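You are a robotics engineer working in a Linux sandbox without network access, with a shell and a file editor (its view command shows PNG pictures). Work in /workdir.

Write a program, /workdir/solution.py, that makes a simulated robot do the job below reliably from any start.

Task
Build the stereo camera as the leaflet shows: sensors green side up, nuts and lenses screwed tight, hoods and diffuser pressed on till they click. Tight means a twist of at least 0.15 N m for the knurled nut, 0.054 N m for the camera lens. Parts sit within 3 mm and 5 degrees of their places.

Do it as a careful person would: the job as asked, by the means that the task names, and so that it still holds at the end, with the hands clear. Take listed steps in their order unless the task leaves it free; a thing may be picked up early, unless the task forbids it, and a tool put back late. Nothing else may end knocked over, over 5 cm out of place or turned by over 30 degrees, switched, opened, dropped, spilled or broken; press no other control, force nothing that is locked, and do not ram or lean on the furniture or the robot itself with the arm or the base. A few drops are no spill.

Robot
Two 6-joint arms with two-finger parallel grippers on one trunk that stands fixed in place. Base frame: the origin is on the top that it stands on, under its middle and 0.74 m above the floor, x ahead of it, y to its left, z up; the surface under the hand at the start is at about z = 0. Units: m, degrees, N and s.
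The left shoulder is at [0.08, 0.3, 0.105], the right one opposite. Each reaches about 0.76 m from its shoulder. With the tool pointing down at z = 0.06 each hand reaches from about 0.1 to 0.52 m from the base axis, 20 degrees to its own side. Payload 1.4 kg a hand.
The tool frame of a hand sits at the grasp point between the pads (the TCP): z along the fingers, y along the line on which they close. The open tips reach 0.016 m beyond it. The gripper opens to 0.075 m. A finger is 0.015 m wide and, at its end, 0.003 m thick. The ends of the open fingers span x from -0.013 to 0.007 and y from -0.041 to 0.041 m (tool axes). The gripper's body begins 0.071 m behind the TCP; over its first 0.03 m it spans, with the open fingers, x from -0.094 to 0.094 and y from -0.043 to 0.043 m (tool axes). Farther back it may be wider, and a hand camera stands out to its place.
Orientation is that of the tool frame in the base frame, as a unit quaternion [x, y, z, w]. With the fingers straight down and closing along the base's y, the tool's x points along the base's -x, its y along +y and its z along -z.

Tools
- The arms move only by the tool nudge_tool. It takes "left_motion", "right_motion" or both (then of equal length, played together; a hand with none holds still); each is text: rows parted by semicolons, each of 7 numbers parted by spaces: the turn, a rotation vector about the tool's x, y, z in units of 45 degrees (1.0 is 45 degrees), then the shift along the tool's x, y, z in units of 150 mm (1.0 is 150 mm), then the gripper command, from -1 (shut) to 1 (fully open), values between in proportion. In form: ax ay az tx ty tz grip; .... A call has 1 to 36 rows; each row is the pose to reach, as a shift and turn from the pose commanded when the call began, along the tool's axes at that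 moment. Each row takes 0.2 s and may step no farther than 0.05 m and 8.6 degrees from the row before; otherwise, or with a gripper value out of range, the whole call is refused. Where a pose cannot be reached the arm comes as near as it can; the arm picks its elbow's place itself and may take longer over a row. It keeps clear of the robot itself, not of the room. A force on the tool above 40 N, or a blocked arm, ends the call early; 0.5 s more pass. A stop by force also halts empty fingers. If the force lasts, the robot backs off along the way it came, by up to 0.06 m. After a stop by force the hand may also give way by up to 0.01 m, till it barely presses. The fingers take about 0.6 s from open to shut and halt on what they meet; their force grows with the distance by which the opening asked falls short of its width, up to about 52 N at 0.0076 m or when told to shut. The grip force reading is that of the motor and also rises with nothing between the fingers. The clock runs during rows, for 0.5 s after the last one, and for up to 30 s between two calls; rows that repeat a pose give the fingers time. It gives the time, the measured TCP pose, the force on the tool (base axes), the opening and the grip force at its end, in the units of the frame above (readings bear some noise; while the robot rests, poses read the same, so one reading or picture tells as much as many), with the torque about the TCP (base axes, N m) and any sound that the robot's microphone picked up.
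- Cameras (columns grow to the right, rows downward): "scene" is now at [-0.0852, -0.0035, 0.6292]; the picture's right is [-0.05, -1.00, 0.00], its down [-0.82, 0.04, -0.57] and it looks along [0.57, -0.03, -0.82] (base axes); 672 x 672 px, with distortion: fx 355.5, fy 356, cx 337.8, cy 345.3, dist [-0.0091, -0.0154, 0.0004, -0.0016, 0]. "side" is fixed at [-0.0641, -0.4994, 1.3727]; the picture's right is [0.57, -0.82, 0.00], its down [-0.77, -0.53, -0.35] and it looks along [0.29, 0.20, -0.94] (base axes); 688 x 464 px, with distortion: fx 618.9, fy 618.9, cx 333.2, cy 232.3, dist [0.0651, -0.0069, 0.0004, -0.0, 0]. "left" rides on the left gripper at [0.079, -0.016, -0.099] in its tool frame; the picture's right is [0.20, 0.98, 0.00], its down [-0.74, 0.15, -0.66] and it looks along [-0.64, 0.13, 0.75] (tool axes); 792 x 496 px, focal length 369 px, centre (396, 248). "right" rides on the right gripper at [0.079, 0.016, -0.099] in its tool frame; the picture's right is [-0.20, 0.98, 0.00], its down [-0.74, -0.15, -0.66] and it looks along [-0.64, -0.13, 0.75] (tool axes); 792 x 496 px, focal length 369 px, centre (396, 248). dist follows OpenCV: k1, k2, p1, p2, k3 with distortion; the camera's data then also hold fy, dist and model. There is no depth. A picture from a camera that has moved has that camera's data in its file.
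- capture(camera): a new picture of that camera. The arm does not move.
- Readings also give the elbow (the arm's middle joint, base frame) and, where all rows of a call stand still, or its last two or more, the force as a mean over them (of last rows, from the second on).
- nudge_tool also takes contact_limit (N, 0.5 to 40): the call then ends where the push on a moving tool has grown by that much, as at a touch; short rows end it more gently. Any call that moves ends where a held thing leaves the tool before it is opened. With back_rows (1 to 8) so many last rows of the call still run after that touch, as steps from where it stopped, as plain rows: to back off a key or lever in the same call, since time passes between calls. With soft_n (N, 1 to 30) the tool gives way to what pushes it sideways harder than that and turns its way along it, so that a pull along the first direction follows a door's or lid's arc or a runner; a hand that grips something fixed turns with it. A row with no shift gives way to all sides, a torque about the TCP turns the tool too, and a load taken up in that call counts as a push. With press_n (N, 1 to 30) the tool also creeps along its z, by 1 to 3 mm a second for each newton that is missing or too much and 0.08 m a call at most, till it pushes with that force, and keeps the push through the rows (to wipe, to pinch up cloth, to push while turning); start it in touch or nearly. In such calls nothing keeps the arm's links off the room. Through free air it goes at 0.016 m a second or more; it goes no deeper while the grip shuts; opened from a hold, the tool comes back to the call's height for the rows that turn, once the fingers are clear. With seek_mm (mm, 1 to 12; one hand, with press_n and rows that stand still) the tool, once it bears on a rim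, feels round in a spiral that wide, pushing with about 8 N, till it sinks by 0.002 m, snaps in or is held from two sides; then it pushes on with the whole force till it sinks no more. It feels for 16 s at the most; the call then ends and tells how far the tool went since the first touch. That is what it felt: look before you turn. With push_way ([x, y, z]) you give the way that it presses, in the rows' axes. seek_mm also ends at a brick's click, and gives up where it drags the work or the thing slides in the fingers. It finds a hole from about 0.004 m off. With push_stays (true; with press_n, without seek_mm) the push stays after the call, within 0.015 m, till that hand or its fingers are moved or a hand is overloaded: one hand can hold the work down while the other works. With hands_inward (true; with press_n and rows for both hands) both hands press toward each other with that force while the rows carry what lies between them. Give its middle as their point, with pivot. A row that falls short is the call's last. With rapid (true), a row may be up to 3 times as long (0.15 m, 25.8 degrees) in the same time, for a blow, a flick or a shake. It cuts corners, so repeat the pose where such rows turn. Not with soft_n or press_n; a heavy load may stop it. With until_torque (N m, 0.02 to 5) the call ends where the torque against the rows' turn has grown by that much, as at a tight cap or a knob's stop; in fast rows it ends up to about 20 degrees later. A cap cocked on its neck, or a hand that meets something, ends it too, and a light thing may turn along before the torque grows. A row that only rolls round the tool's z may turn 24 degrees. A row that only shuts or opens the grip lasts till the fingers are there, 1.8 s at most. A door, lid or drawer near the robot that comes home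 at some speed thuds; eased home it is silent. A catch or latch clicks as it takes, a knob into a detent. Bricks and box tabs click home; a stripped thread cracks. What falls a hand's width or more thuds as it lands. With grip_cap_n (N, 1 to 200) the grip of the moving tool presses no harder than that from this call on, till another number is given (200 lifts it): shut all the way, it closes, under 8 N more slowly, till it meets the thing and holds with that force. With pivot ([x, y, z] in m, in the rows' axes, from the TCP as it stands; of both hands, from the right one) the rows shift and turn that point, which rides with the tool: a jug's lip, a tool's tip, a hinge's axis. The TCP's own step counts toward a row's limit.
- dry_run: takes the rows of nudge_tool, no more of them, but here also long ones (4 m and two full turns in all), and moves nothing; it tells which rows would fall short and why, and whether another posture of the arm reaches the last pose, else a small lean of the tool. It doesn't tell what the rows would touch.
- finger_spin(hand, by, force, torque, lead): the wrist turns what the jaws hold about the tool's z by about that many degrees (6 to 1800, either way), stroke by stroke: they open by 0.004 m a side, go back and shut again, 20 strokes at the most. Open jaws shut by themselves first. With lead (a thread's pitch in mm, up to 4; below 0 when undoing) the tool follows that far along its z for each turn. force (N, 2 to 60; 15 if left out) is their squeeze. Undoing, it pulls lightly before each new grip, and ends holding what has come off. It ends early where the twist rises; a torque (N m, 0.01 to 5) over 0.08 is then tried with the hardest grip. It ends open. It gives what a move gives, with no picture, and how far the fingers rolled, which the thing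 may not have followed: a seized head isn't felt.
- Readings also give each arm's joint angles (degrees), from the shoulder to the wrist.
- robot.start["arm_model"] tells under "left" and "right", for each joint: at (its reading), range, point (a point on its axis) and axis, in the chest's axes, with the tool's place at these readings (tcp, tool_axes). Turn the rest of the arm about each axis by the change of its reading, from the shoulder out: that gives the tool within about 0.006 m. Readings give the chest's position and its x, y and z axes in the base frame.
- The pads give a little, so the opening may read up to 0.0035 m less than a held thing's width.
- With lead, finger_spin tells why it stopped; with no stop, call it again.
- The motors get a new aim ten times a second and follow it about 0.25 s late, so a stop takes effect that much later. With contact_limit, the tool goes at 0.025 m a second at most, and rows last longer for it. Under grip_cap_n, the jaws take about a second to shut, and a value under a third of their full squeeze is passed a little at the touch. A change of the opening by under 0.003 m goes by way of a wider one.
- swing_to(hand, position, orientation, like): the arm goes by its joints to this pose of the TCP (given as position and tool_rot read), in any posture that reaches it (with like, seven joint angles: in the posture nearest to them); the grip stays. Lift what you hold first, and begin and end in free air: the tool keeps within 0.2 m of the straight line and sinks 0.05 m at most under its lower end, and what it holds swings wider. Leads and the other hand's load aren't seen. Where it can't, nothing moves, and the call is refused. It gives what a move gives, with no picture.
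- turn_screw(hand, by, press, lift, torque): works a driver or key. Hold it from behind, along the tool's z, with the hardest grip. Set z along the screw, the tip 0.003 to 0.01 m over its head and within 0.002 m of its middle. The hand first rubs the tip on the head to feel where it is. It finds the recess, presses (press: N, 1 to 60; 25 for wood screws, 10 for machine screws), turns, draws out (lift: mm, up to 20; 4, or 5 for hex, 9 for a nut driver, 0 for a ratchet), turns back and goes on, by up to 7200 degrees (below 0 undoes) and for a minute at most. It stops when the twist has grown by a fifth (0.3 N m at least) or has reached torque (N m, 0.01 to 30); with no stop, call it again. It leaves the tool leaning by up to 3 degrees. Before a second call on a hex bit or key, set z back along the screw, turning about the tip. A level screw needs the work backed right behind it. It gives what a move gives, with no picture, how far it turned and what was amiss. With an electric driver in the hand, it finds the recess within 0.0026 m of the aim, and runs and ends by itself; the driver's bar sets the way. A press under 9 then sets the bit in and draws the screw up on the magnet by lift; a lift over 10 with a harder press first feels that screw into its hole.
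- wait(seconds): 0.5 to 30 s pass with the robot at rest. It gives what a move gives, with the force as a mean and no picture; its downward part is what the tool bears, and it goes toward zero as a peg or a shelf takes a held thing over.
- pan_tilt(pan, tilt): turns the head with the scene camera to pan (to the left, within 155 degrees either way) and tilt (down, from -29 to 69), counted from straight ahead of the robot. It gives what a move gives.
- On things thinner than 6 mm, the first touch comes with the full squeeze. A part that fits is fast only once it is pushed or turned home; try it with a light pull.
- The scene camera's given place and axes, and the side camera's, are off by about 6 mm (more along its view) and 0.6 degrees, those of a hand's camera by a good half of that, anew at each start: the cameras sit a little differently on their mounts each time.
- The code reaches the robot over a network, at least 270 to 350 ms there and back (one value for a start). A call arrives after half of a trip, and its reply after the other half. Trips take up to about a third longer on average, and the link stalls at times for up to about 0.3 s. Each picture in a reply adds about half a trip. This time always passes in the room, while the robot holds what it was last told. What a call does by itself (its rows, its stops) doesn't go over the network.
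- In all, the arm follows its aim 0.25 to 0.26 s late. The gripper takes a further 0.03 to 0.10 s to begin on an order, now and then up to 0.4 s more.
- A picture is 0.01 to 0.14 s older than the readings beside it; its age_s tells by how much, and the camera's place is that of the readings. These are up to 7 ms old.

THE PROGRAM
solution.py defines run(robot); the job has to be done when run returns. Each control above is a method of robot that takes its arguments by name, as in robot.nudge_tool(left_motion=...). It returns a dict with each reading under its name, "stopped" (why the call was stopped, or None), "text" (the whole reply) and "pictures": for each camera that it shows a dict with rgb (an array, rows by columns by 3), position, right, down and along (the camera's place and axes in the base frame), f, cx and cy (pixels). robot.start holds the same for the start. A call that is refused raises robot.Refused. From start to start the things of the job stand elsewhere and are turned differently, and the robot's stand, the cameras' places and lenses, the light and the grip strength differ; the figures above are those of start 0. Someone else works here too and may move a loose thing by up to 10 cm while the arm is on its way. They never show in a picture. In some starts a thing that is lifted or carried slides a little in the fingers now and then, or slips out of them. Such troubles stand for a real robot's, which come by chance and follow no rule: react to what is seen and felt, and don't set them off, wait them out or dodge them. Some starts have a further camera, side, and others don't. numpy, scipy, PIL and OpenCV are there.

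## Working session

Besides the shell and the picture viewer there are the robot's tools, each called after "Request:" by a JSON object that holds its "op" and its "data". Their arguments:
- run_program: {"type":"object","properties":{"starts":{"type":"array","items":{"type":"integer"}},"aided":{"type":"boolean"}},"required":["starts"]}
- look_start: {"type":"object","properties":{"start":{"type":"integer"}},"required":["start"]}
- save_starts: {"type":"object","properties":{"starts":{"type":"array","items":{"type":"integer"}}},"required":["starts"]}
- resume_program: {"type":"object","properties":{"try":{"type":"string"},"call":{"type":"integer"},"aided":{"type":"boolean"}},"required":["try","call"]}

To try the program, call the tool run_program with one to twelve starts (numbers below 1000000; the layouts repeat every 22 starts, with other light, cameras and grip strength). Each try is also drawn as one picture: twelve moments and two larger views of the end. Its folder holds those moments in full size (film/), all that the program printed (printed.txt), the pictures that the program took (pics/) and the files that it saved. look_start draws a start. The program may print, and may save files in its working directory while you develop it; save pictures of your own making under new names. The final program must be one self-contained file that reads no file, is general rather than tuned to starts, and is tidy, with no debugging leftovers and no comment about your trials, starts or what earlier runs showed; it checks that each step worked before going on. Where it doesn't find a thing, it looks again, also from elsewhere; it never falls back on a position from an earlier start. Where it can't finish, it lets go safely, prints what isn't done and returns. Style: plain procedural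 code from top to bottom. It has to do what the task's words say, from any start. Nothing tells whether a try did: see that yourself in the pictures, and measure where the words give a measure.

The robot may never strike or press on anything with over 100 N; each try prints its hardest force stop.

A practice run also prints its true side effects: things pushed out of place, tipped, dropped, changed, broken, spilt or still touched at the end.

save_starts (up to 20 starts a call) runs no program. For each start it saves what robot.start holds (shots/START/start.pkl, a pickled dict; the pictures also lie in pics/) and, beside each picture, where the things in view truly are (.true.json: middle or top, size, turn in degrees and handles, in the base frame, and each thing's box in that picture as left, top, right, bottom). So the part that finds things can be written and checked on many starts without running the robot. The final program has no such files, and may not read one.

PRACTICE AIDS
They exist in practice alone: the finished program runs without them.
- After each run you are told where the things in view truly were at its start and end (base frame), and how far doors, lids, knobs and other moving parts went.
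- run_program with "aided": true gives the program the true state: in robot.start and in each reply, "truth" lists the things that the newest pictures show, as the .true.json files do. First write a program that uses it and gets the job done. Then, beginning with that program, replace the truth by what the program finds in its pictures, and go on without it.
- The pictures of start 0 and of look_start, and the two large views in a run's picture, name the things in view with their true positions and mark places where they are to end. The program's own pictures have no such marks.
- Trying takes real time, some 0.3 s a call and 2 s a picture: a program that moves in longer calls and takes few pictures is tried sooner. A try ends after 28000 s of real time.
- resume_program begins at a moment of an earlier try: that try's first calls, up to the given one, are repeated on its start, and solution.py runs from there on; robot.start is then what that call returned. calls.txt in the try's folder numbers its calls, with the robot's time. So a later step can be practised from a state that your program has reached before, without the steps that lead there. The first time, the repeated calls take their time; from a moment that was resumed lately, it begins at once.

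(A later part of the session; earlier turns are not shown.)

```bash
cd /workdir && cat src/d_motion.py src/e_views.py src/g_space.py
```

```text
# ---------------------------------------------------------------- moving

def note(world, reply):
    """Keeps the readings of a reply."""
    for hand, arm in world.arms.items():
        arm.reading = frame(Rotation.from_quat(reply[hand + "_tool_rot"]).as_matrix(),
                            1000 * np.array(reply[hand + "_position"]))
        arm.opening = 1000 * reply[hand + "_opening"]
        arm.force = np.array(reply[hand + "_ft_force"])
        arm.torque = np.array(reply[hand + "_wrist_torque"])
    world.clicks += "snap" in str(reply.get("heard"))
    return reply


def tool_pose(arm):
    return true_pose(arm, arm.reading)


def straight(A, B, step=40.0, angle=7.5 * DEG):
    """Poses on the straight way from A to B, without A."""
    distance, turned = apart(A, B)
    count = max(1, int(np.ceil(max(distance / step, turned / angle))))
    rotation = untwist(inverse(A) @ B)[3:]
    return [frame(A[:3, :3] @ turn(rotation * t), A[:3, 3] + t * (B[:3, 3] - A[:3, 3]))
            for t in np.arange(1, count + 1) / count]


def motion(arm, commands):
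    """The robot's rows for commanded poses."""
    rows, last = [], np.zeros(3)
    for T in commands:
        shift, rotation = np.split(untwist(inverse(arm.command) @ T), 2)
        last = rotation if length(rotation - last) < np.pi else rotation * (1 - 2 * np.pi / length(rotation))
        rows.append(" ".join(f"{v:.6f}" for v in (*last / (45 * DEG), *shift / 150, arm.grip)))
    return {arm.hand + "_motion": "; ".join(rows)}


def admitted(world, arm, commands):
    """Whether the robot says that it keeps clear of itself at these poses."""
    some = np.unique(np.linspace(len(commands) - 1, 0, 36).round().astype(int))
    return "would meet" not in world.robot.dry_run(**motion(arm, [commands[k] for k in some]))["text"]


def play(world, arm, commands, opening=None, step=40.0, **options):
    """Moves the tool through commanded poses, by at most step a row. False if it was stopped."""
    if opening is not None:
        arm.grip = np.clip(opening / 37.5 - 1, -1, 1)
    angle = (22 if options.get("rapid") else 8) * DEG
    poses = [T for A, B in zip([arm.command, *commands], commands) for T in straight(A, B, step, angle)]
    for first in range(0, len(poses), 36):
        reply = note(world, world.robot.nudge_tool(**motion(arm, poses[first:first + 36]), **options))
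        stopped = bool(reply["stopped"]) or any("out of reach" in key for key in reply)
        arm.command = arm.reading if stopped else poses[first:first + 36][-1]
        if arm.load and (arm.opening < arm.load.width - 6 or "left the tool" in str(reply["stopped"])):
            arm.load = None
            play(world, arm, [arm.command] * 3)
            raise Setback("the part left the fingers")
        if stopped:
            return False
    return True


def follow(world, arm, poses, **options):
    """Moves the tool through true poses."""
    if not play(world, arm, [reading_for(arm, T) for T in poses], **options):
        raise Setback("the arm was stopped on its way")


def settle(world, arm, goal, within=0.6, tries=3):
    """Shakes off the joints' friction till the fingertips stand over where they do at the goal."""
    command, wanted = arm.command, reading_for(arm, goal)
    for attempt in range(tries):
        if length((apply(arm.reading, (0, 0, TIP)) - apply(wanted, (0, 0, TIP)))[:2]) < within:
            break
        lack = untwist(inverse(arm.reading) @ wanted) * (1 + 0.4 * attempt)
        play(world, arm, [command @ twist(lack)] * 2 + [command])


def set_opening(world, arm, opening, **options):
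    play(world, arm, [arm.command], opening, **options)


def take_aim(world, arm):
    """Makes the present pose the commanded one."""
    arm.command = arm.reading
    note(world, world.robot.swing_to(hand=arm.hand, position=list(arm.command[:3, 3] / 1000),
                                     orientation=list(Rotation.from_matrix(arm.command[:3, :3]).as_quat())))


def leaned(hand, T, angle):
    """T leaned forward about the TCP, away from the arm's base."""
    out = (T[:3, 3] - T[:3, :3] @ WRIST_TO_TCP - arm_base(hand))[:2]
    return frame(turn(angle * np.r_[out[1], -out[0], 0] / length(out)) @ T[:3, :3], T[:3, 3])


def within_reach(arm, T):
    """T, leaned forward as little as lets the arm get there; None if that does not help."""
    for angle in np.arange(0, 36, 3) * DEG:
        if slack(joints_at(arm, leaned(arm.hand, T, angle))) > 0:
            return leaned(arm.hand, T, angle)
    return None


# ---------------------------------------------------------------- pictures and calibration

def given_pose(picture):
    axes = np.c_[picture["right"], picture["down"], picture["along"]]
    return frame(Rotation.from_matrix(axes).as_matrix(), 1000 * np.array(picture["position"]))


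def camera_motion(shot):
    """Where a shot's camera stood, and how that moves with each of its errors (shift, turn)."""
    owner = shot.owner
    if owner.hand is None:
        T = shot.given @ twist(owner.error)
        axes, centre = T[:3, :3].T, T[:3, 3]
        return T, np.block([[axes, 0 * axes], [np.cross(centre, axes), axes]])
    tool, points, axes = true_chain(owner, shot.q, shot.load)
    joints, unit = np.c_[np.cross(points, axes), axes], np.eye(3)
    return tool @ owner.mount, np.block([[joints], [joints[1:5] * shot.load[:, None]], [unit, 0 * unit],
                                         [np.cross(arm_base(owner.hand), unit), unit]])


def refresh(view):
    """Brings a view up to date with the calibration."""
    place_camera(view, camera_motion(view.shot)[0])
    if view.shot.owner.hand:
        view.tool = view.pose @ inverse(view.shot.owner.mount)
        view.covered = gripper_mask(view, view.tool, view.opening)
    return view


def look(world, owner):
    """Takes a picture with an arm's camera or with the head's."""
    name = owner.hand or "scene"
    picture = world.robot.capture(camera=name)["pictures"][name]
    rgb, f, centre = picture["rgb"], picture["f"], np.array([picture["cx"], picture["cy"]]) - 0.5
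    if "dist" in picture:
        lens = [np.array([[f, 0, centre[0]], [0, fy, centre[1]], [0, 0, 1]]) for fy in (picture["fy"], f)]
        rgb = cv2.undistort(rgb, lens[0], np.array(picture["dist"]), None, lens[1])
    shot = Record(owner=owner, given=given_pose(picture), f=f, centre=centre)
    view = Record(shot=shot, rgb=rgb, f=f, centre=centre, covered=np.zeros(rgb.shape[:2], bool), tones=tones_of(rgb),
                  joints={hand: joints_for(hand, arm.reading) for hand, arm in world.arms.items()},
                  smooth=cv2.GaussianBlur(np.sqrt(rgb.astype(np.float32) + 8) * 16, (0, 0), 0.7))
    if owner.hand:
        shot.q = joints_for(owner.hand, shot.given @ inverse(owner.given_mount))
        shot.load = gravity_load(owner.hand, shot.q)
        view.opening = owner.opening
    return refresh(view)


def add_sighting(world, view, thing, T):
    """Records that a thing on the table shows as if it stood at T."""
    points = np.array([[0, 0, 0.7 * thing.kind.height]])
    if "plate" in thing.kind.name:
        points = visible_edges(view, thing.kind.shape, T)[0]
        points = points[np.argsort(points[:, 0])[np.linspace(0, len(points) - 1, 6).astype(int)]]
    for point, pixel in zip(points, project(view, apply(T, points))[0]):
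        world.sightings.append(Record(shot=view.shot, spot=thing.spot, point=point, pixel=pixel))


def calibrate(world, rounds=3):
    """Finds the errors of arms and head, and the things' places, that best explain all sightings."""
    seen = world.sightings
    owners = [*world.arms.values(), world.head]
    spots = list({id(s.spot): s.spot for s in seen}.values())
    shots = {id(s.shot): s.shot for s in seen}
    sizes = [len(o.error) for o in owners] + [3] * len(spots)
    columns = {id(item): np.arange(end - size, end)
               for item, size, end in zip(owners + spots, sizes, np.cumsum(sizes))}
    prior = np.concatenate([o.sigma for o in owners] + [(200, 200, 0.5)] * len(spots)) ** -2.0
    f = np.array([s.shot.f for s in seen])
    measured = np.array([s.pixel - s.shot.centre for s in seen]) / f[:, None]
    for number in range(rounds):
        cameras = {key: camera_motion(shot) for key, shot in shots.items()}
        C = np.array([cameras[id(s.shot)][0] for s in seen])
        X = np.array([apply(s.spot.pose, s.point) for s in seen])
        moves = np.zeros((len(seen), 3, len(prior)))
        for s, x, move in zip(seen, X, moves):
            motion, arm = cameras[id(s.shot)][1], x - s.spot.pose[:3, 3]
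            skew = np.array([[0, -x[2], x[1]], [x[2], 0, -x[0]], [-x[1], x[0], 0]])
            move[:, columns[id(s.shot.owner)]] = skew @ motion[:, 3:].T - motion[:, :3].T
            move[:2, columns[id(s.spot)]] = (1, 0, -arm[1]), (0, 1, arm[0])
        local = np.einsum("nji,nj->ni", C[:, :3, :3], X - C[:, :3, 3])
        moves = np.einsum("nji,njk->nik", C[:, :3, :3], moves)
        expected = local[:, :2] / local[:, 2:]
        noise = np.hypot(0.0025, 0.4 / local[:, 2:])
        misfit = (measured - expected) / noise
        J = (moves[:, :2] - expected[:, :, None] * moves[:, 2:]) / (local[:, 2:] * noise)[:, :, None]
        weights = np.repeat(1 / (1 + (length(misfit) / (2 * 2 ** (rounds - 1 - number))) ** 2), 2)
        J, errors = J.reshape(-1, len(prior)), np.concatenate([o.error for o in owners] + [np.zeros(3 * len(spots))])
        step = np.linalg.solve(J.T @ (J * weights[:, None]) + np.diag(prior),
                               J.T @ (weights * misfit.ravel()) - prior * errors)
        for owner in owners:
            owner.error = owner.error + step[columns[id(owner)]]
        for spot in spots:
            dx, dy, dyaw = step[columns[id(spot)]]
            spot.pose = pose(dx, dy) @ spot.pose @ pose(yaw=dyaw)
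    return length(misfit)


def calibrate_mount(arm, view):
    """Finds the camera's place on the hand from the fingers' outline; False if that is not clear."""
    sigma = (3, 3, 3, 0.3 * DEG, 0.3 * DEG, 0.3 * DEG)
    fits = [fit_edges(view, lambda T: finger_edges(view, view.opening, T),
                      twist([*depth * view.pose[:3, 2], 0, 0, 0]) @ view.tool, sigma, search=25)
            for depth in (-6, 0, 6)]
    tool, support, _ = max(fits, key=lambda fit: fit[1])
    if support > 0.7:
        arm.mount = inverse(tool) @ view.pose
    return support > 0.7


def new_world(robot):
    start = robot.start
    world = Record(robot=robot, things=[], sightings=[], arms={}, leaflet=None, seen=new_map(), bare=new_map(),
                   to_do=[(step, place) for step in STEPS for place in step.places], surveyed=False, placed=False, clicks=0, failed=[],
                   work_kind=KINDS["back plate"], work_yaw=0.0,
                   head=Record(hand=None, error=np.zeros(6), sigma=np.r_[5, 5, 8, np.full(3, 0.6 * DEG)]))
    for hand in SIDE:
        world.arms[hand] = Record(hand=hand, error=np.zeros(16), sigma=ARM_ERROR, grip=1.0, load=None)
    note(world, start)
    for hand, arm in world.arms.items():
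        arm.command = arm.reading
        arm.mount = arm.given_mount = inverse(arm.reading) @ given_pose(start["pictures"][hand])
    return world


# ---------------------------------------------------------------- room to move

CRUISE = 60.0  # whatever lies loose on the table is lower than this
TALL = 150.0  # the height assumed for large unknown things
OUTWARD = (40, 20, 0, -20, -40)  # bearings for a folded arm, in degrees


def finger_cloud():
    """Points on the +y finger and its carriage, counted from its pad."""
    points = []
    for z in (TIP, 12.8, 6, 0, -6, -12.6, -20, -28, -35, -50, -71):
        back = np.interp(-z, (-TIP, -12.8, 35, 50), (0, -6.6, -49, -94))
        thickness = np.interp(-z, (-TIP, 12.6, 50), (2.7, 7.5, 27))
        points += [(x, y, z) for x in np.linspace(back, 6.4, 3 + int(-back / 11)) for y in (0, thickness)]
    return np.array(points)


FINGER_CLOUD = finger_cloud()
HAND_BODY = np.mgrid[-94:6:4j, -43:43:3j, -95:-71:2j].reshape(3, -1).T
HAND_CAMERA = np.mgrid[-12:12:3j, -12:12:3j, -22:0:2j].reshape(3, -1).T


def hand_points(arm, opening, load=None):
    """Points on a hand and on what it holds, in the tool's frame."""
    points = [(FINGER_CLOUD + (0, opening / 2, 0)) * (1, side, 1) for side in (-1, 1)]
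    points += [HAND_BODY, apply(arm.mount, HAND_CAMERA)]
    if load:
        points.append(apply(load.pose, outline(load.kind.shape, np.array([1e3, 0, 1e3]), 14)[:, :3]))
    return np.vstack(points)


def new_map(dtype=bool):
    return np.zeros(MAP_SIZE[::-1], dtype)


def map_at(image, points):
    column, row = np.clip(np.round(to_cells(points)).astype(int), 0, np.array(MAP_SIZE) - 1).T
    return image[row, column]


def map_points(mask, step=1):
    return np.argwhere(mask[::step, ::step])[:, ::-1] * step * CELL + MAP_CORNER


def widened(image, margin):
    return cv2.dilate(image, cv2.getStructuringElement(cv2.MORPH_ELLIPSE, (2 * int(margin / CELL) + 1,) * 2))


def map_table(world, view):
    """Adds to the maps of where the table has been in view, and where it was bare."""
    seen = from_above(view, ~view.covered) > 0.9
    world.seen |= seen
    world.bare |= seen & (from_above(view, likeness(view.tones, "table")) > 0.5)


def map_room(world):
    """Finds the table top in the maps, and the planes that bound the leaflet and the wall behind it."""
    patches = cv2.morphologyEx(np.uint8(world.bare), cv2.MORPH_OPEN, np.ones((15, 15)))
    _, labels, stats, _ = cv2.connectedComponentsWithStats(patches)
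    corners = cv2.boxPoints(cv2.minAreaRect(np.float32(map_points(labels == 1 + stats[1:, cv2.CC_STAT_AREA].argmax()))))
    outward = [np.r_[a - b, 0] / length(a - b) for a, b in zip(corners, np.roll(corners, 1, axis=0))]
    outward = max(outward, key=lambda way: way @ world.leaflet[:3, 0])
    top = new_map(np.uint8)
    fill_hull(top, to_cells(corners), 1)
    world.table = top > 0
    faces = np.array([(-0.866, 0, 0.5, 0), (0.99, 0, 0.139, -183), (0, 1, 0, -210), (0, -1, 0, -210), (0, 0, 1, -257)])
    world.solids = [faces @ inverse(world.leaflet), np.array([[*-outward, (corners @ outward[:2]).max() + 10]])]


def heights_of(placed):
    """A map of the heights of shapes, each given with its pose."""
    heights = new_map(np.float32)
    tops = [apply(T, rim(e, e.z1)) for shape, T in placed for e in shape if e.z1 > e.z0]
    for top in sorted(tops, key=lambda top: top[0, 2]):
        fill_hull(heights, to_cells(top), float(top[:, 2].mean()))
    return heights


def obstacles(world, without=None, idle=False):
    """What is in the way: height maps with a tight and a wide margin, and a map of unknown things.

    With idle, each arm reckons with the other one as folded up.
    """
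    fixed = [(ARM_FEET + [rod(0, 0, 0, 20, 60, ANY)], pose())]
    known = heights_of(fixed + [(thing.kind.shape, thing.spot.pose) for thing in world.things])
    explained = np.uint8(known > 0)
    fill_hull(explained, to_cells(apply(world.leaflet, LEAFLET)), 1)
    unknown = world.table & world.seen & ~world.bare
    tall = cv2.morphologyEx(np.uint8(unknown & (widened(explained, 24) == 0)), cv2.MORPH_OPEN, np.ones((41, 41)))
    if without:
        known = heights_of(fixed + [(thing.kind.shape, thing.spot.pose) for thing in world.things if thing is not without])
    heights = np.maximum(known, TALL * np.float32(tall))
    return Record(tight=widened(heights, 2), wide=widened(heights, 14), solids=world.solids,
                  clutter=world.table & ~world.bare & (widened(explained, 6) == 0),
                  others={hand: np.vstack([MAST, robot_balls(other.hand, other.rest if idle else
                                                             joints_for(other.hand, other.reading))])
                          for hand, other in zip(world.arms, list(world.arms.values())[::-1])})


def intrusion(space, arm, q, points, tight=False):
    """How deep the arm at these readings, with these points on its hand, reaches into anything."""
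    heights, floor, margin = (space.tight, -1, 6) if tight else (space.wide, CRUISE, 18)
    hand = apply(true_chain(arm, q, gravity_load(arm.hand, q))[0], points)
    links = arm_balls(arm.hand, q)
    balls = np.vstack([np.c_[hand, np.zeros(len(hand))], links[4:]])
    tops = map_at(heights, balls)
    depths = [np.maximum(tops + (-0.5 if tight else 10), floor) - balls[:, 2] + balls[:, 3]]
    depths += [margin + balls[:, 3] - (balls[:, :3] @ faces[:, :3].T + faces[:, 3]).max(1) for faces in space.solids]
    for some, others in ((balls[::-3], space.others[arm.hand] + (0, 0, 0, margin)), (balls[:len(hand):3], links[:8] + (0, 0, 0, margin - 6))):
        depths.append(some[:, 3:] + others[:, 3] - length(some[:, None, :3] - others[:, :3]))
    return max(depth.max() for depth in depths)


def ladder(space, arm, T, points, way=UP):
    """Poses from T out along a way, leaned where the arm is short, till the hand is clear of everything."""
    poses = []
    for distance in np.arange(0, 200, 10):
        U = within_reach(arm, pose(*distance * way) @ T)
        if U is None:
            break
        poses.append(U)
        if intrusion(space, arm, joints_at(arm, U), points) <= 0:
            break
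    return poses


def rise(world, space, arm, way=UP):
    """Lifts the hand till it is clear of everything."""
    points = hand_points(arm, arm.opening, arm.load)
    poses = ladder(space, arm, true_pose(arm, arm.command), points, way)
    if len(poses) > 1:
        follow(world, arm, poses[1:])


def by_joints(hand, stations):
    """Joint angles in small steps from station to station, without the first."""
    out = []
    for a, b in zip(stations, stations[1:]):
        fine = [chain(hand, q)[0] for q in np.linspace(a, b, 9)]
        distance, turned = np.max([apart(A, B) for A, B in zip(fine, fine[1:])], axis=0) * 8
        out += list(np.linspace(a, b, 2 + int(max(distance / 34, turned / (7 * DEG))))[1:])
    return out


def tucked(bearing, spread=0):
    return np.r_[bearing, DEG * np.array([spread - 20, 20 - 1.5 * spread, -8, 0, 0])]


def detours(hand, start, goal):
    """Stations to pass between two sets of joint angles, the shortest detours first."""
    def drawn_in(q, share, roll):
        return np.r_[q[:5] + share * (tucked(q[0]) - q)[:5], roll]

    yield []
    for lift in DEG * np.array([3, 7, 14]):
        yield [q - (0, lift, 0, 0, 0, 0) for q in (start, goal)]
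    for share in (0.3, 0.6, 1.0):
        for first, second in ((start[5], goal[5]), (0, 0)):
            yield [drawn_in(start, share, first), drawn_in(goal, share, second)]
    random = np.random.default_rng(0)
    for _ in range(30):
        yield [drawn_in(q, random.uniform(0, 1), random.uniform(-1.6, 1.6)) + random.normal(0, 10 * DEG, 6)
               for q in (start, goal)]


def routes(space, arm, goal, points):
    """Free ways to the goal's joint angles; last come those that lack the wide margin next to their ends."""
    start, narrow = joints_for(arm.hand, arm.command), []
    for stations in detours(arm.hand, start, goal):
        if any(slack(q) < 0 for q in stations):
            continue
        way = by_joints(arm.hand, [start, *stations, goal])
        depths = np.array([intrusion(space, arm, q, points) for q in way])
        free = np.flatnonzero(depths <= 2)
        if len(free) == len(way):
            yield way
        elif len(free) and free[-1] - free[0] + 1 == len(free):
            narrow.append((np.clip(depths, 0, 40).sum(), way))
    yield from (way for _, way in sorted(narrow, key=lambda choice: choice[0])[:4])


def travel(world, space, arm, goal, opening=None):
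    """Takes the hand up and over to the goal's joint angles."""
    rise(world, space, arm)
    for way in routes(space, arm, goal, hand_points(arm, max(arm.opening, opening or 0), arm.load)):
        commands = [chain(arm.hand, q)[0] for q in way]
        if len(way) < 3 or admitted(world, arm, commands):
            if not play(world, arm, commands, opening):
                raise Setback("the arm was stopped on its way")
            return
    raise Setback("no free way was found")


def tuck(world, arm, bearings=OUTWARD):
    """Folds an arm up, turned outward as far as there is room."""
    space, points = obstacles(world), hand_points(arm, arm.opening, arm.load)
    postures = [tucked(SIDE[arm.hand] * bearing * DEG, spread) for spread in (0, 15, 30) for bearing in bearings]
    arm.rest = min(postures, key=lambda q: max(0, intrusion(space, arm, q, points)))
    if np.abs(joints_for(arm.hand, arm.command) - arm.rest).max() > 3 * DEG:
        travel(world, space, arm, arm.rest)
```

```bash
cd /workdir && cat src/h_survey.py src/i_plan.py
```

```text
# ---------------------------------------------------------------- keeping track of the things

def known(world, kind):
    """The things of a kind, the most trusted first."""
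    return sorted((thing for thing in world.things if thing.kind.name == kind.name), key=lambda thing: -thing.trust)


def forget(world, things):
    world.things = [thing for thing in world.things if not any(thing is other for other in things)]


def grounded(view, kind, T):
    """The upright pose on the table at which a thing shows where it does at T."""
    height = 0.7 * kind.shape[0].z1
    x, y, _ = on_level(view, project(view, apply(T, (0, 0, height)))[0], kind.rest + height)
    return pose(x, y, kind.rest, yaw_of(T))


def facing_like(kind, T, yaw):
    """Of the poses that are alike for this kind, the one nearest to a yaw."""
    lack = wrap(yaw - yaw_of(T))
    return T @ pose(yaw=lack - (wrap(lack, kind.period) if kind.period else 0))


def pair_up(world, view, found, doubt):
    """Pairs detections with known things that lie within doubt of them and agree on a common shift."""
    pairs = [(one, thing, (grounded(view, one.kind, one.pose) - thing.spot.pose)[:2, 3])
             for one in found for thing in known(world, one.kind) if one.thing is None and thing.shot is not view.shot]
    pairs = [pair for pair in pairs if length(pair[2]) < doubt + 3 * pair[0].grain]
    if not pairs:
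        return
    shifts = np.array([shift for _, _, shift in pairs])
    agreement = np.exp(-(length(shifts[:, None] - shifts) / (8 + doubt / 4)) ** 2)
    agreement = agreement[(agreement.sum(1) - length(shifts) / (4 * doubt)).argmax()]
    for k in np.argsort(-agreement):
        one, thing, _ = pairs[k]
        if agreement[k] > 0.1 and one.thing is None and thing.shot is not view.shot:
            one.thing, thing.shot = thing, view.shot
            one.pose = facing_like(one.kind, one.pose, yaw_of(thing.spot.pose))
            add_sighting(world, view, thing, one.pose)
    before = view.pose
    calibrate(world)
    place_camera(view, camera_motion(view.shot)[0])
    for one in found:
        one.pose = view.pose @ inverse(before) @ one.pose


def take_note(world, view, one):
    """Lets a detection improve the thing that it shows, or enter as a new thing in place of its rivals."""
    T, trust, thing = grounded(view, one.kind, one.pose), one.score - 0.1 * one.grain, one.thing
    if thing and length((T - thing.spot.pose)[:2, 3]) < 3 + 2 * one.grain:
        if trust > thing.trust and one.kind.radius < 50:
            thing.spot.pose = pose(*thing.spot.pose[:3, 3], yaw_of(T))
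        thing.trust = max(thing.trust, trust)
        return
    rivals = [other for other in world.things if other is thing or overlap(one.kind, T, other.kind, other.spot.pose)
              or (other.kind.name == one.kind.name and one.kind.radius > 50)]
    if all(trust > other.trust or other.kind.name == one.kind.name for other in rivals):
        forget(world, rivals)
        world.things.append(Record(kind=one.kind, spot=Record(pose=T), trust=trust, shot=view.shot))
        add_sighting(world, view, world.things[-1], one.pose)


def find_plate(world, view, kind, doubt):
    """Detections of a plate: followed from where it is known to be, or else looked for afresh."""
    def fitted(poses, share):
        for T in poses:
            pixels, depth = project(view, apply(T, np.linspace((-120, 0, 5), (120, 0, 5), 13)))
            if np.mean(in_picture(view, pixels) & (depth > 50)) > share:
                T, support, _ = fit_shape(view, kind.shape, T, (6, 6, 3, DEG, DEG, 3 * DEG),
                                          search=int(doubt), reaches=(6, 4, 3, 2, 1.5))
                if support > 0.62:
                    return [Record(kind=kind, pose=T, score=support, thing=None, grain=depth.mean() / view.f)]
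        return []

    last = [thing.spot.pose for thing in known(world, kind)]
    return fitted(last, 0.35) or fitted([facing_like(kind, one.pose, yaw_of(last[0]) if last else world.work_yaw)
                                         for one in detect(view, [kind]) if one.colours > 0.45], 0.6)


def shows_table(view, thing):
    """Whether a view shows bare table where the thing should stand."""
    body = thing.kind.shape[0]
    pixels, depth = project(view, apply(thing.spot.pose, rim(body, (body.z0 + body.z1) / 2, -2)))
    return (depth.min() > 50 and in_picture(view, pixels).all()
            and likeness(cv2.remap(view.tones, np.float32(pixels[None]), None, cv2.INTER_LINEAR), "table").mean() > 0.85)


def on_work(world, view, one):
    """Whether a detection is only a part that is built in already."""
    middle = apply(one.pose, [(0, 0, one.kind.height / 2)])
    return any(hidden(work.kind.shape, apply(inverse(work.spot.pose), view.pose[:3, 3]),
                      apply(inverse(work.spot.pose), middle), 2)[0] for work in known(world, world.work_kind))


def observe(world, view, around=None, doubts=(12,)):
    """Brings things, calibration and maps up to date with a view.

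    doubts tell how far off the view may be at first. False if it shows too little to go by.
    """
    kinds = list({step.kind.name: step.kind for step, _ in world.to_do}.values())
    if any(arm.load for arm in world.arms.values()):
        kinds = []
    found = [one for one in detect(cover(world, view), [kind for kind in kinds if kind.radius < 50], around)
             if one.score > 0.55 and not on_work(world, view, one)]
    for doubt in doubts:
        pair_up(world, view, found, doubt)
    if doubts[0] > 12 and view.shot.owner.hand and sum(one.thing is not None for one in found) < 2:
        return False
    for kind in [world.work_kind] + [kind for kind in kinds if kind.radius > 50]:
        found += find_plate(world, view, kind, 12)
    pair_up(world, view, found, 12)
    for one in found:
        take_note(world, view, one)
    forget(world, [thing for thing in world.things if thing.shot is not view.shot and shows_table(view, thing)])
    map_table(world, view)
    return True


def look_round(world, afresh=False):
    """Surveys the table with the head's camera; afresh also finds the leaflet and the wall anew."""
    views = []
    for pan in (0, 50, -50):
        note(world, world.robot.pan_tilt(pan=pan, tilt=58))
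        views.append(look(world, world.head))
    if afresh:
        world.leaflet = None
        world.leaflet = find_leaflet([cover(world, view) for view in views])
    for view in views:
        observe(world, refresh(view), doubts=(35, 12) if afresh else (12,))
    if afresh:
        map_room(world)


def viewpoint(space, arm, view, targets, taken):
    """Free joint angles, unlike those taken, from which the hand's camera sees many targets; and which."""
    random, points, choices = np.random.default_rng(len(taken)), hand_points(arm, 75), []
    for _ in range(600):
        bearing, radius, z, roll, pitch = random.uniform((-2.3, 130, 95, -1.7, 0), (2.3, 560, 170, 1.7, 0.6))
        x, y, _ = arm_base(arm.hand) + radius * about(2, bearing)[:, 0]
        T = leaned(arm.hand, tool_down(x, y, z, bearing + roll), pitch * random.integers(2))
        q = joints_for(arm.hand, T)
        if slack(q) > 8 * DEG:
            place_camera(view, T @ arm.mount)
            pixels, depth = project(view, targets)
            worth = in_picture(view, pixels) * (depth > 60) * np.minimum(1, 280 / depth) ** 2
            novelty = min([1.2] + [length((q - other) * (1, 1, 1, 1, 1, 0.6)) for other in taken])
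            choices.append((np.sqrt(worth.sum()) * novelty, T, worth > 0.4))
    for _, T, in_view in sorted(choices, key=lambda choice: -choice[0]):
        q = joints_at(arm, T)
        if slack(q) > 0 and intrusion(space, arm, q, points) <= 0:
            return q, in_view
    raise Setback("no place to look from")


def calibrate_arm(world, arm):
    """Looks at the things from several sides, to learn where the hand and its camera truly are."""
    set_opening(world, arm, 75)
    view, taken, good, mounted = look(world, arm), [], 0, False
    while good < 5 and len(taken) < 9:
        targets = np.vstack([apply(thing.spot.pose, [(x, 0, 10)]) for thing in world.things
                             for x in ((-100, 0, 100) if thing.kind.radius > 50 else (0,))])
        space = obstacles(world)
        taken.append(viewpoint(space, arm, view, targets, taken)[0])
        with suppress(Setback):
            travel(world, space, arm, taken[-1])
        view = look(world, arm)
        mounted = mounted or calibrate_mount(arm, view)
        good += observe(world, refresh(view), doubts=((70, 30, 12), (35, 12), (20, 12))[min(good, 2)])
    tuck(world, arm)


def survey(world):
    """Finds the things and what stands round them, and calibrates head and arms."""
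    look_round(world, afresh=True)
    for arm in world.arms.values():
        tuck(world, arm)
    look_round(world, afresh=True)
    for arm in world.arms.values():
        calibrate_arm(world, arm)
    world.seen, world.bare = new_map(), new_map()
    look_round(world, afresh=True)
    world.surveyed = True


def search(world, kind):
    """Looks for a kind of thing till one is known: with the head, then with the hands into every corner."""
    for bearings in (OUTWARD, OUTWARD[::-1], OUTWARD):
        for arm in world.arms.values():
            tuck(world, arm, bearings)
        look_round(world)
        if known(world, kind):
            return
    unsure = map_points(cv2.morphologyEx(np.uint8(obstacles(world).clutter), cv2.MORPH_OPEN, np.ones((5, 5))), 5)
    targets = np.vstack([np.c_[unsure, np.full(len(unsure), 10)], *[thing.spot.pose[:3, 3] for thing in world.things]])
    for arm in [arm for arm in world.arms.values() if not arm.load] * 2:
        view, taken = look(world, arm), []
        for _ in range(4):
            space = obstacles(world)
            q, in_view = viewpoint(space, arm, view, targets, taken)
            targets, taken = targets[~in_view], taken + [q]
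            travel(world, space, arm, q, 75)
            view = look(world, arm)
            observe(world, view)
            if known(world, kind):
                return
        tuck(world, arm)
    raise Setback(f"no {kind.name} was found")


# ---------------------------------------------------------------- planning grips

PITCHES = DEG * np.array([0, 12, 24, 35, 45, 55])
ROOM = 16.0  # how much wider than a part the fingers open


def grip_on(step, yaw, pitch, least=-np.inf):
    """The tool's pose on a part, with the lower corner of its fingertips at the step's height."""
    T = tool_down(0, 0, 0, yaw, pitch)
    x, y, _ = apply(T, (0, 0, 10))
    return pose(-x, -y, max(step.tip, least) - apply(T, [(6.4, 0, 15.1), (5, 0, TIP)])[:, 2].min()) @ T


def turns_of(kind):
    return [pose(yaw=yaw) for yaw in np.arange(0, 2 * np.pi - 0.01, kind.period or 15 * DEG)]


def strain(space, arm, poses, points):
    """How awkward it is for an arm to pass these poses; infinite if it cannot."""
    if any(slack(joints_for(arm.hand, T)) < -10 * DEG for T in poses):
        return np.inf
    joints = [joints_at(arm, T) for T in poses]
    least = min(slack(q) for q in joints)
    if least < 3 * DEG or any(intrusion(space, arm, q, points, tight=True) > 0 for q in joints):
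        return np.inf
    hand = apply(poses[0], points)
    crowding = np.mean(hand[:, 2] < map_at(space.wide, hand)) + np.mean(map_at(space.clutter, hand) * (hand[:, 2] < 30))
    return max(0, 1 - least / (14 * DEG)) + 0.1 * joints[0][5] ** 2 + 6 * crowding


def way_in(step, T):
    """The tool's poses for taking a part at T or setting it down: there, just clear of it, and farther out."""
    clear = min((step.kind.height - step.tip + 8) / -T[2, 2], 45)
    return [T @ pose(z=-distance) for distance in (0, clear / 2, clear)]


def way_home(step, work, place, turned, in_hand):
    """The tool's poses for building a part in: home, and over the work."""
    T = work @ pose(place, 0, step.home) @ turned @ inverse(in_hand)
    return [T, raised(T, step.entry - step.home + 9)]


def best_seat(world, space, arm, step, place, load):
    """The least strain with which a part can be built in as it is held, and its turn on the work."""
    work, points = known(world, world.work_kind)[0].spot.pose, hand_points(arm, load.width + 12)
    turns = turns_of(step.kind)
    strains = np.array([strain(space, arm, way_home(step, work, place, turned, load.pose), points) for turned in turns])
    if step.fix == "screw":
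        strains += sum(0.25 * np.isinf(np.roll(strains, k)) for k in range(1, 9))
    return strains.min(), turns[strains.argmin()]


def grips(world, step, pitch, rest):
    """Each arm with each way of holding a part at this pitch."""
    return [(arm, Record(kind=step.kind, width=width, pose=inverse(grip_on(step, yaw * DEG, pitch, 0.8 - rest))))
            for arm in world.arms.values() for yaw, width in step.holds]


def plan_pick(world, step, place):
    """Chooses thing, arm and grip. The plan names another arm's hand to pass it on to if it cannot go straight in."""
    things = known(world, step.kind)[:sum(other is step for other, _ in world.to_do)]
    spaces = [obstacles(world, thing, idle=True) for thing in things]
    seater, plans = None, []
    for pitch in PITCHES:
        for thing, space in zip(things, spaces):
            for arm, load in grips(world, step, pitch, thing.spot.pose[2, 3]):
                seat = np.inf
                if pitch <= 24 * DEG or (seater is None and pitch <= 45 * DEG) or (seater and seater.pitch == pitch):
                    seat = best_seat(world, space, arm, step, place, load)[0]
                if seat < np.inf and (seater is None or (seater.pitch == pitch and seat < seater.cost)):
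                    seater = Record(arm=arm, pitch=pitch, cost=seat)
                points = hand_points(arm, load.width + ROOM)
                for turned in turns_of(step.kind):
                    T = thing.spot.pose @ turned @ inverse(load.pose)
                    distance, angle = apart(tool_pose(arm), T)
                    cost = (strain(space, arm, way_in(step, T), points) + min(seat, 5) + pitch / (12 * DEG)
                            + min(distance, 200) / 600 + angle / 4
                            + 2 * sum(np.less(apart(T, U), (25, 10 * DEG)).all() for U in world.failed))
                    plans.append(Record(thing=thing, arm=arm, load=load, turned=turned, tool=T,
                                        cost=cost, direct=seat < np.inf))
        best = min(plans, key=lambda plan: plan.cost)
        if seater and best.cost < pitch / (12 * DEG) + 1.5:
            break
    if seater is None or best.cost == np.inf:
        raise Setback(f"the {step.kind.name} or its place is out of reach")
    best.seater = seater.arm
    return best


def plan_drop(world, space, arm, step, seater):
    """The tool's pose for setting its load down on bare table, where the seater can take it well."""
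    room = CELL * cv2.distanceTransform(np.uint8(world.bare & world.table & (space.tight == 0)), cv2.DIST_L2, 3)
    spots = map_points(room > step.kind.radius + 15, 10)
    awkward = (np.abs(length(spots - arm_base(seater.hand)[:2]) - 330) / 80
               + np.abs(length(spots - arm_base(arm.hand)[:2]) - 380) / 200 - np.minimum(map_at(room, spots), 90) / 25)
    points = hand_points(arm, arm.load.width + ROOM)
    for x, y in spots[np.argsort(awkward)[:40]]:
        poses = [pose(x, y, 0, yaw) @ inverse(arm.load.pose) for yaw in np.arange(0, 360, 20) * DEG]
        strains = [strain(space, arm, way_in(step, raised(T, 2)), points) for T in poses]
        if min(strains) < np.inf:
            return poses[np.argmin(strains)]
    raise Setback("there is no room to set the part down")


def plan_strokes(world, space, step, place):
    """The arm, its grip, and the yaws from which and to which it can best turn a part in its seat."""
    seat, step_angle, best = known(world, world.work_kind)[0].spot.pose @ pose(place, 0, step.home), 10 * DEG, None
    for pitch in PITCHES[:5]:
        for arm, load in grips(world, step, pitch, step.home):
            points = hand_points(arm, load.width + 12)
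            free = [strain(space, arm, [raised(seat @ pose(yaw=k * step_angle) @ inverse(load.pose), z) for z in (0, 12)],
                           points) < np.inf for k in range(36)]
            for first in np.flatnonzero(free):
                count = (free[first:] + free[:first] + [False]).index(False) - 1
                worth = min(count, 18) - pitch / (4 * DEG) + (apart(tool_pose(arm), seat)[0] < 120)
                if count >= 3 and (best is None or worth > best.worth):
                    best = Record(arm=arm, load=load, worth=worth,
                                  start=(first + count) * step_angle, span=count * step_angle)
        if best and best.worth >= 15 - pitch / (4 * DEG):
            break
    if best is None:
        raise Setback(f"the {step.kind.name} is out of reach for turning")
    return best
```

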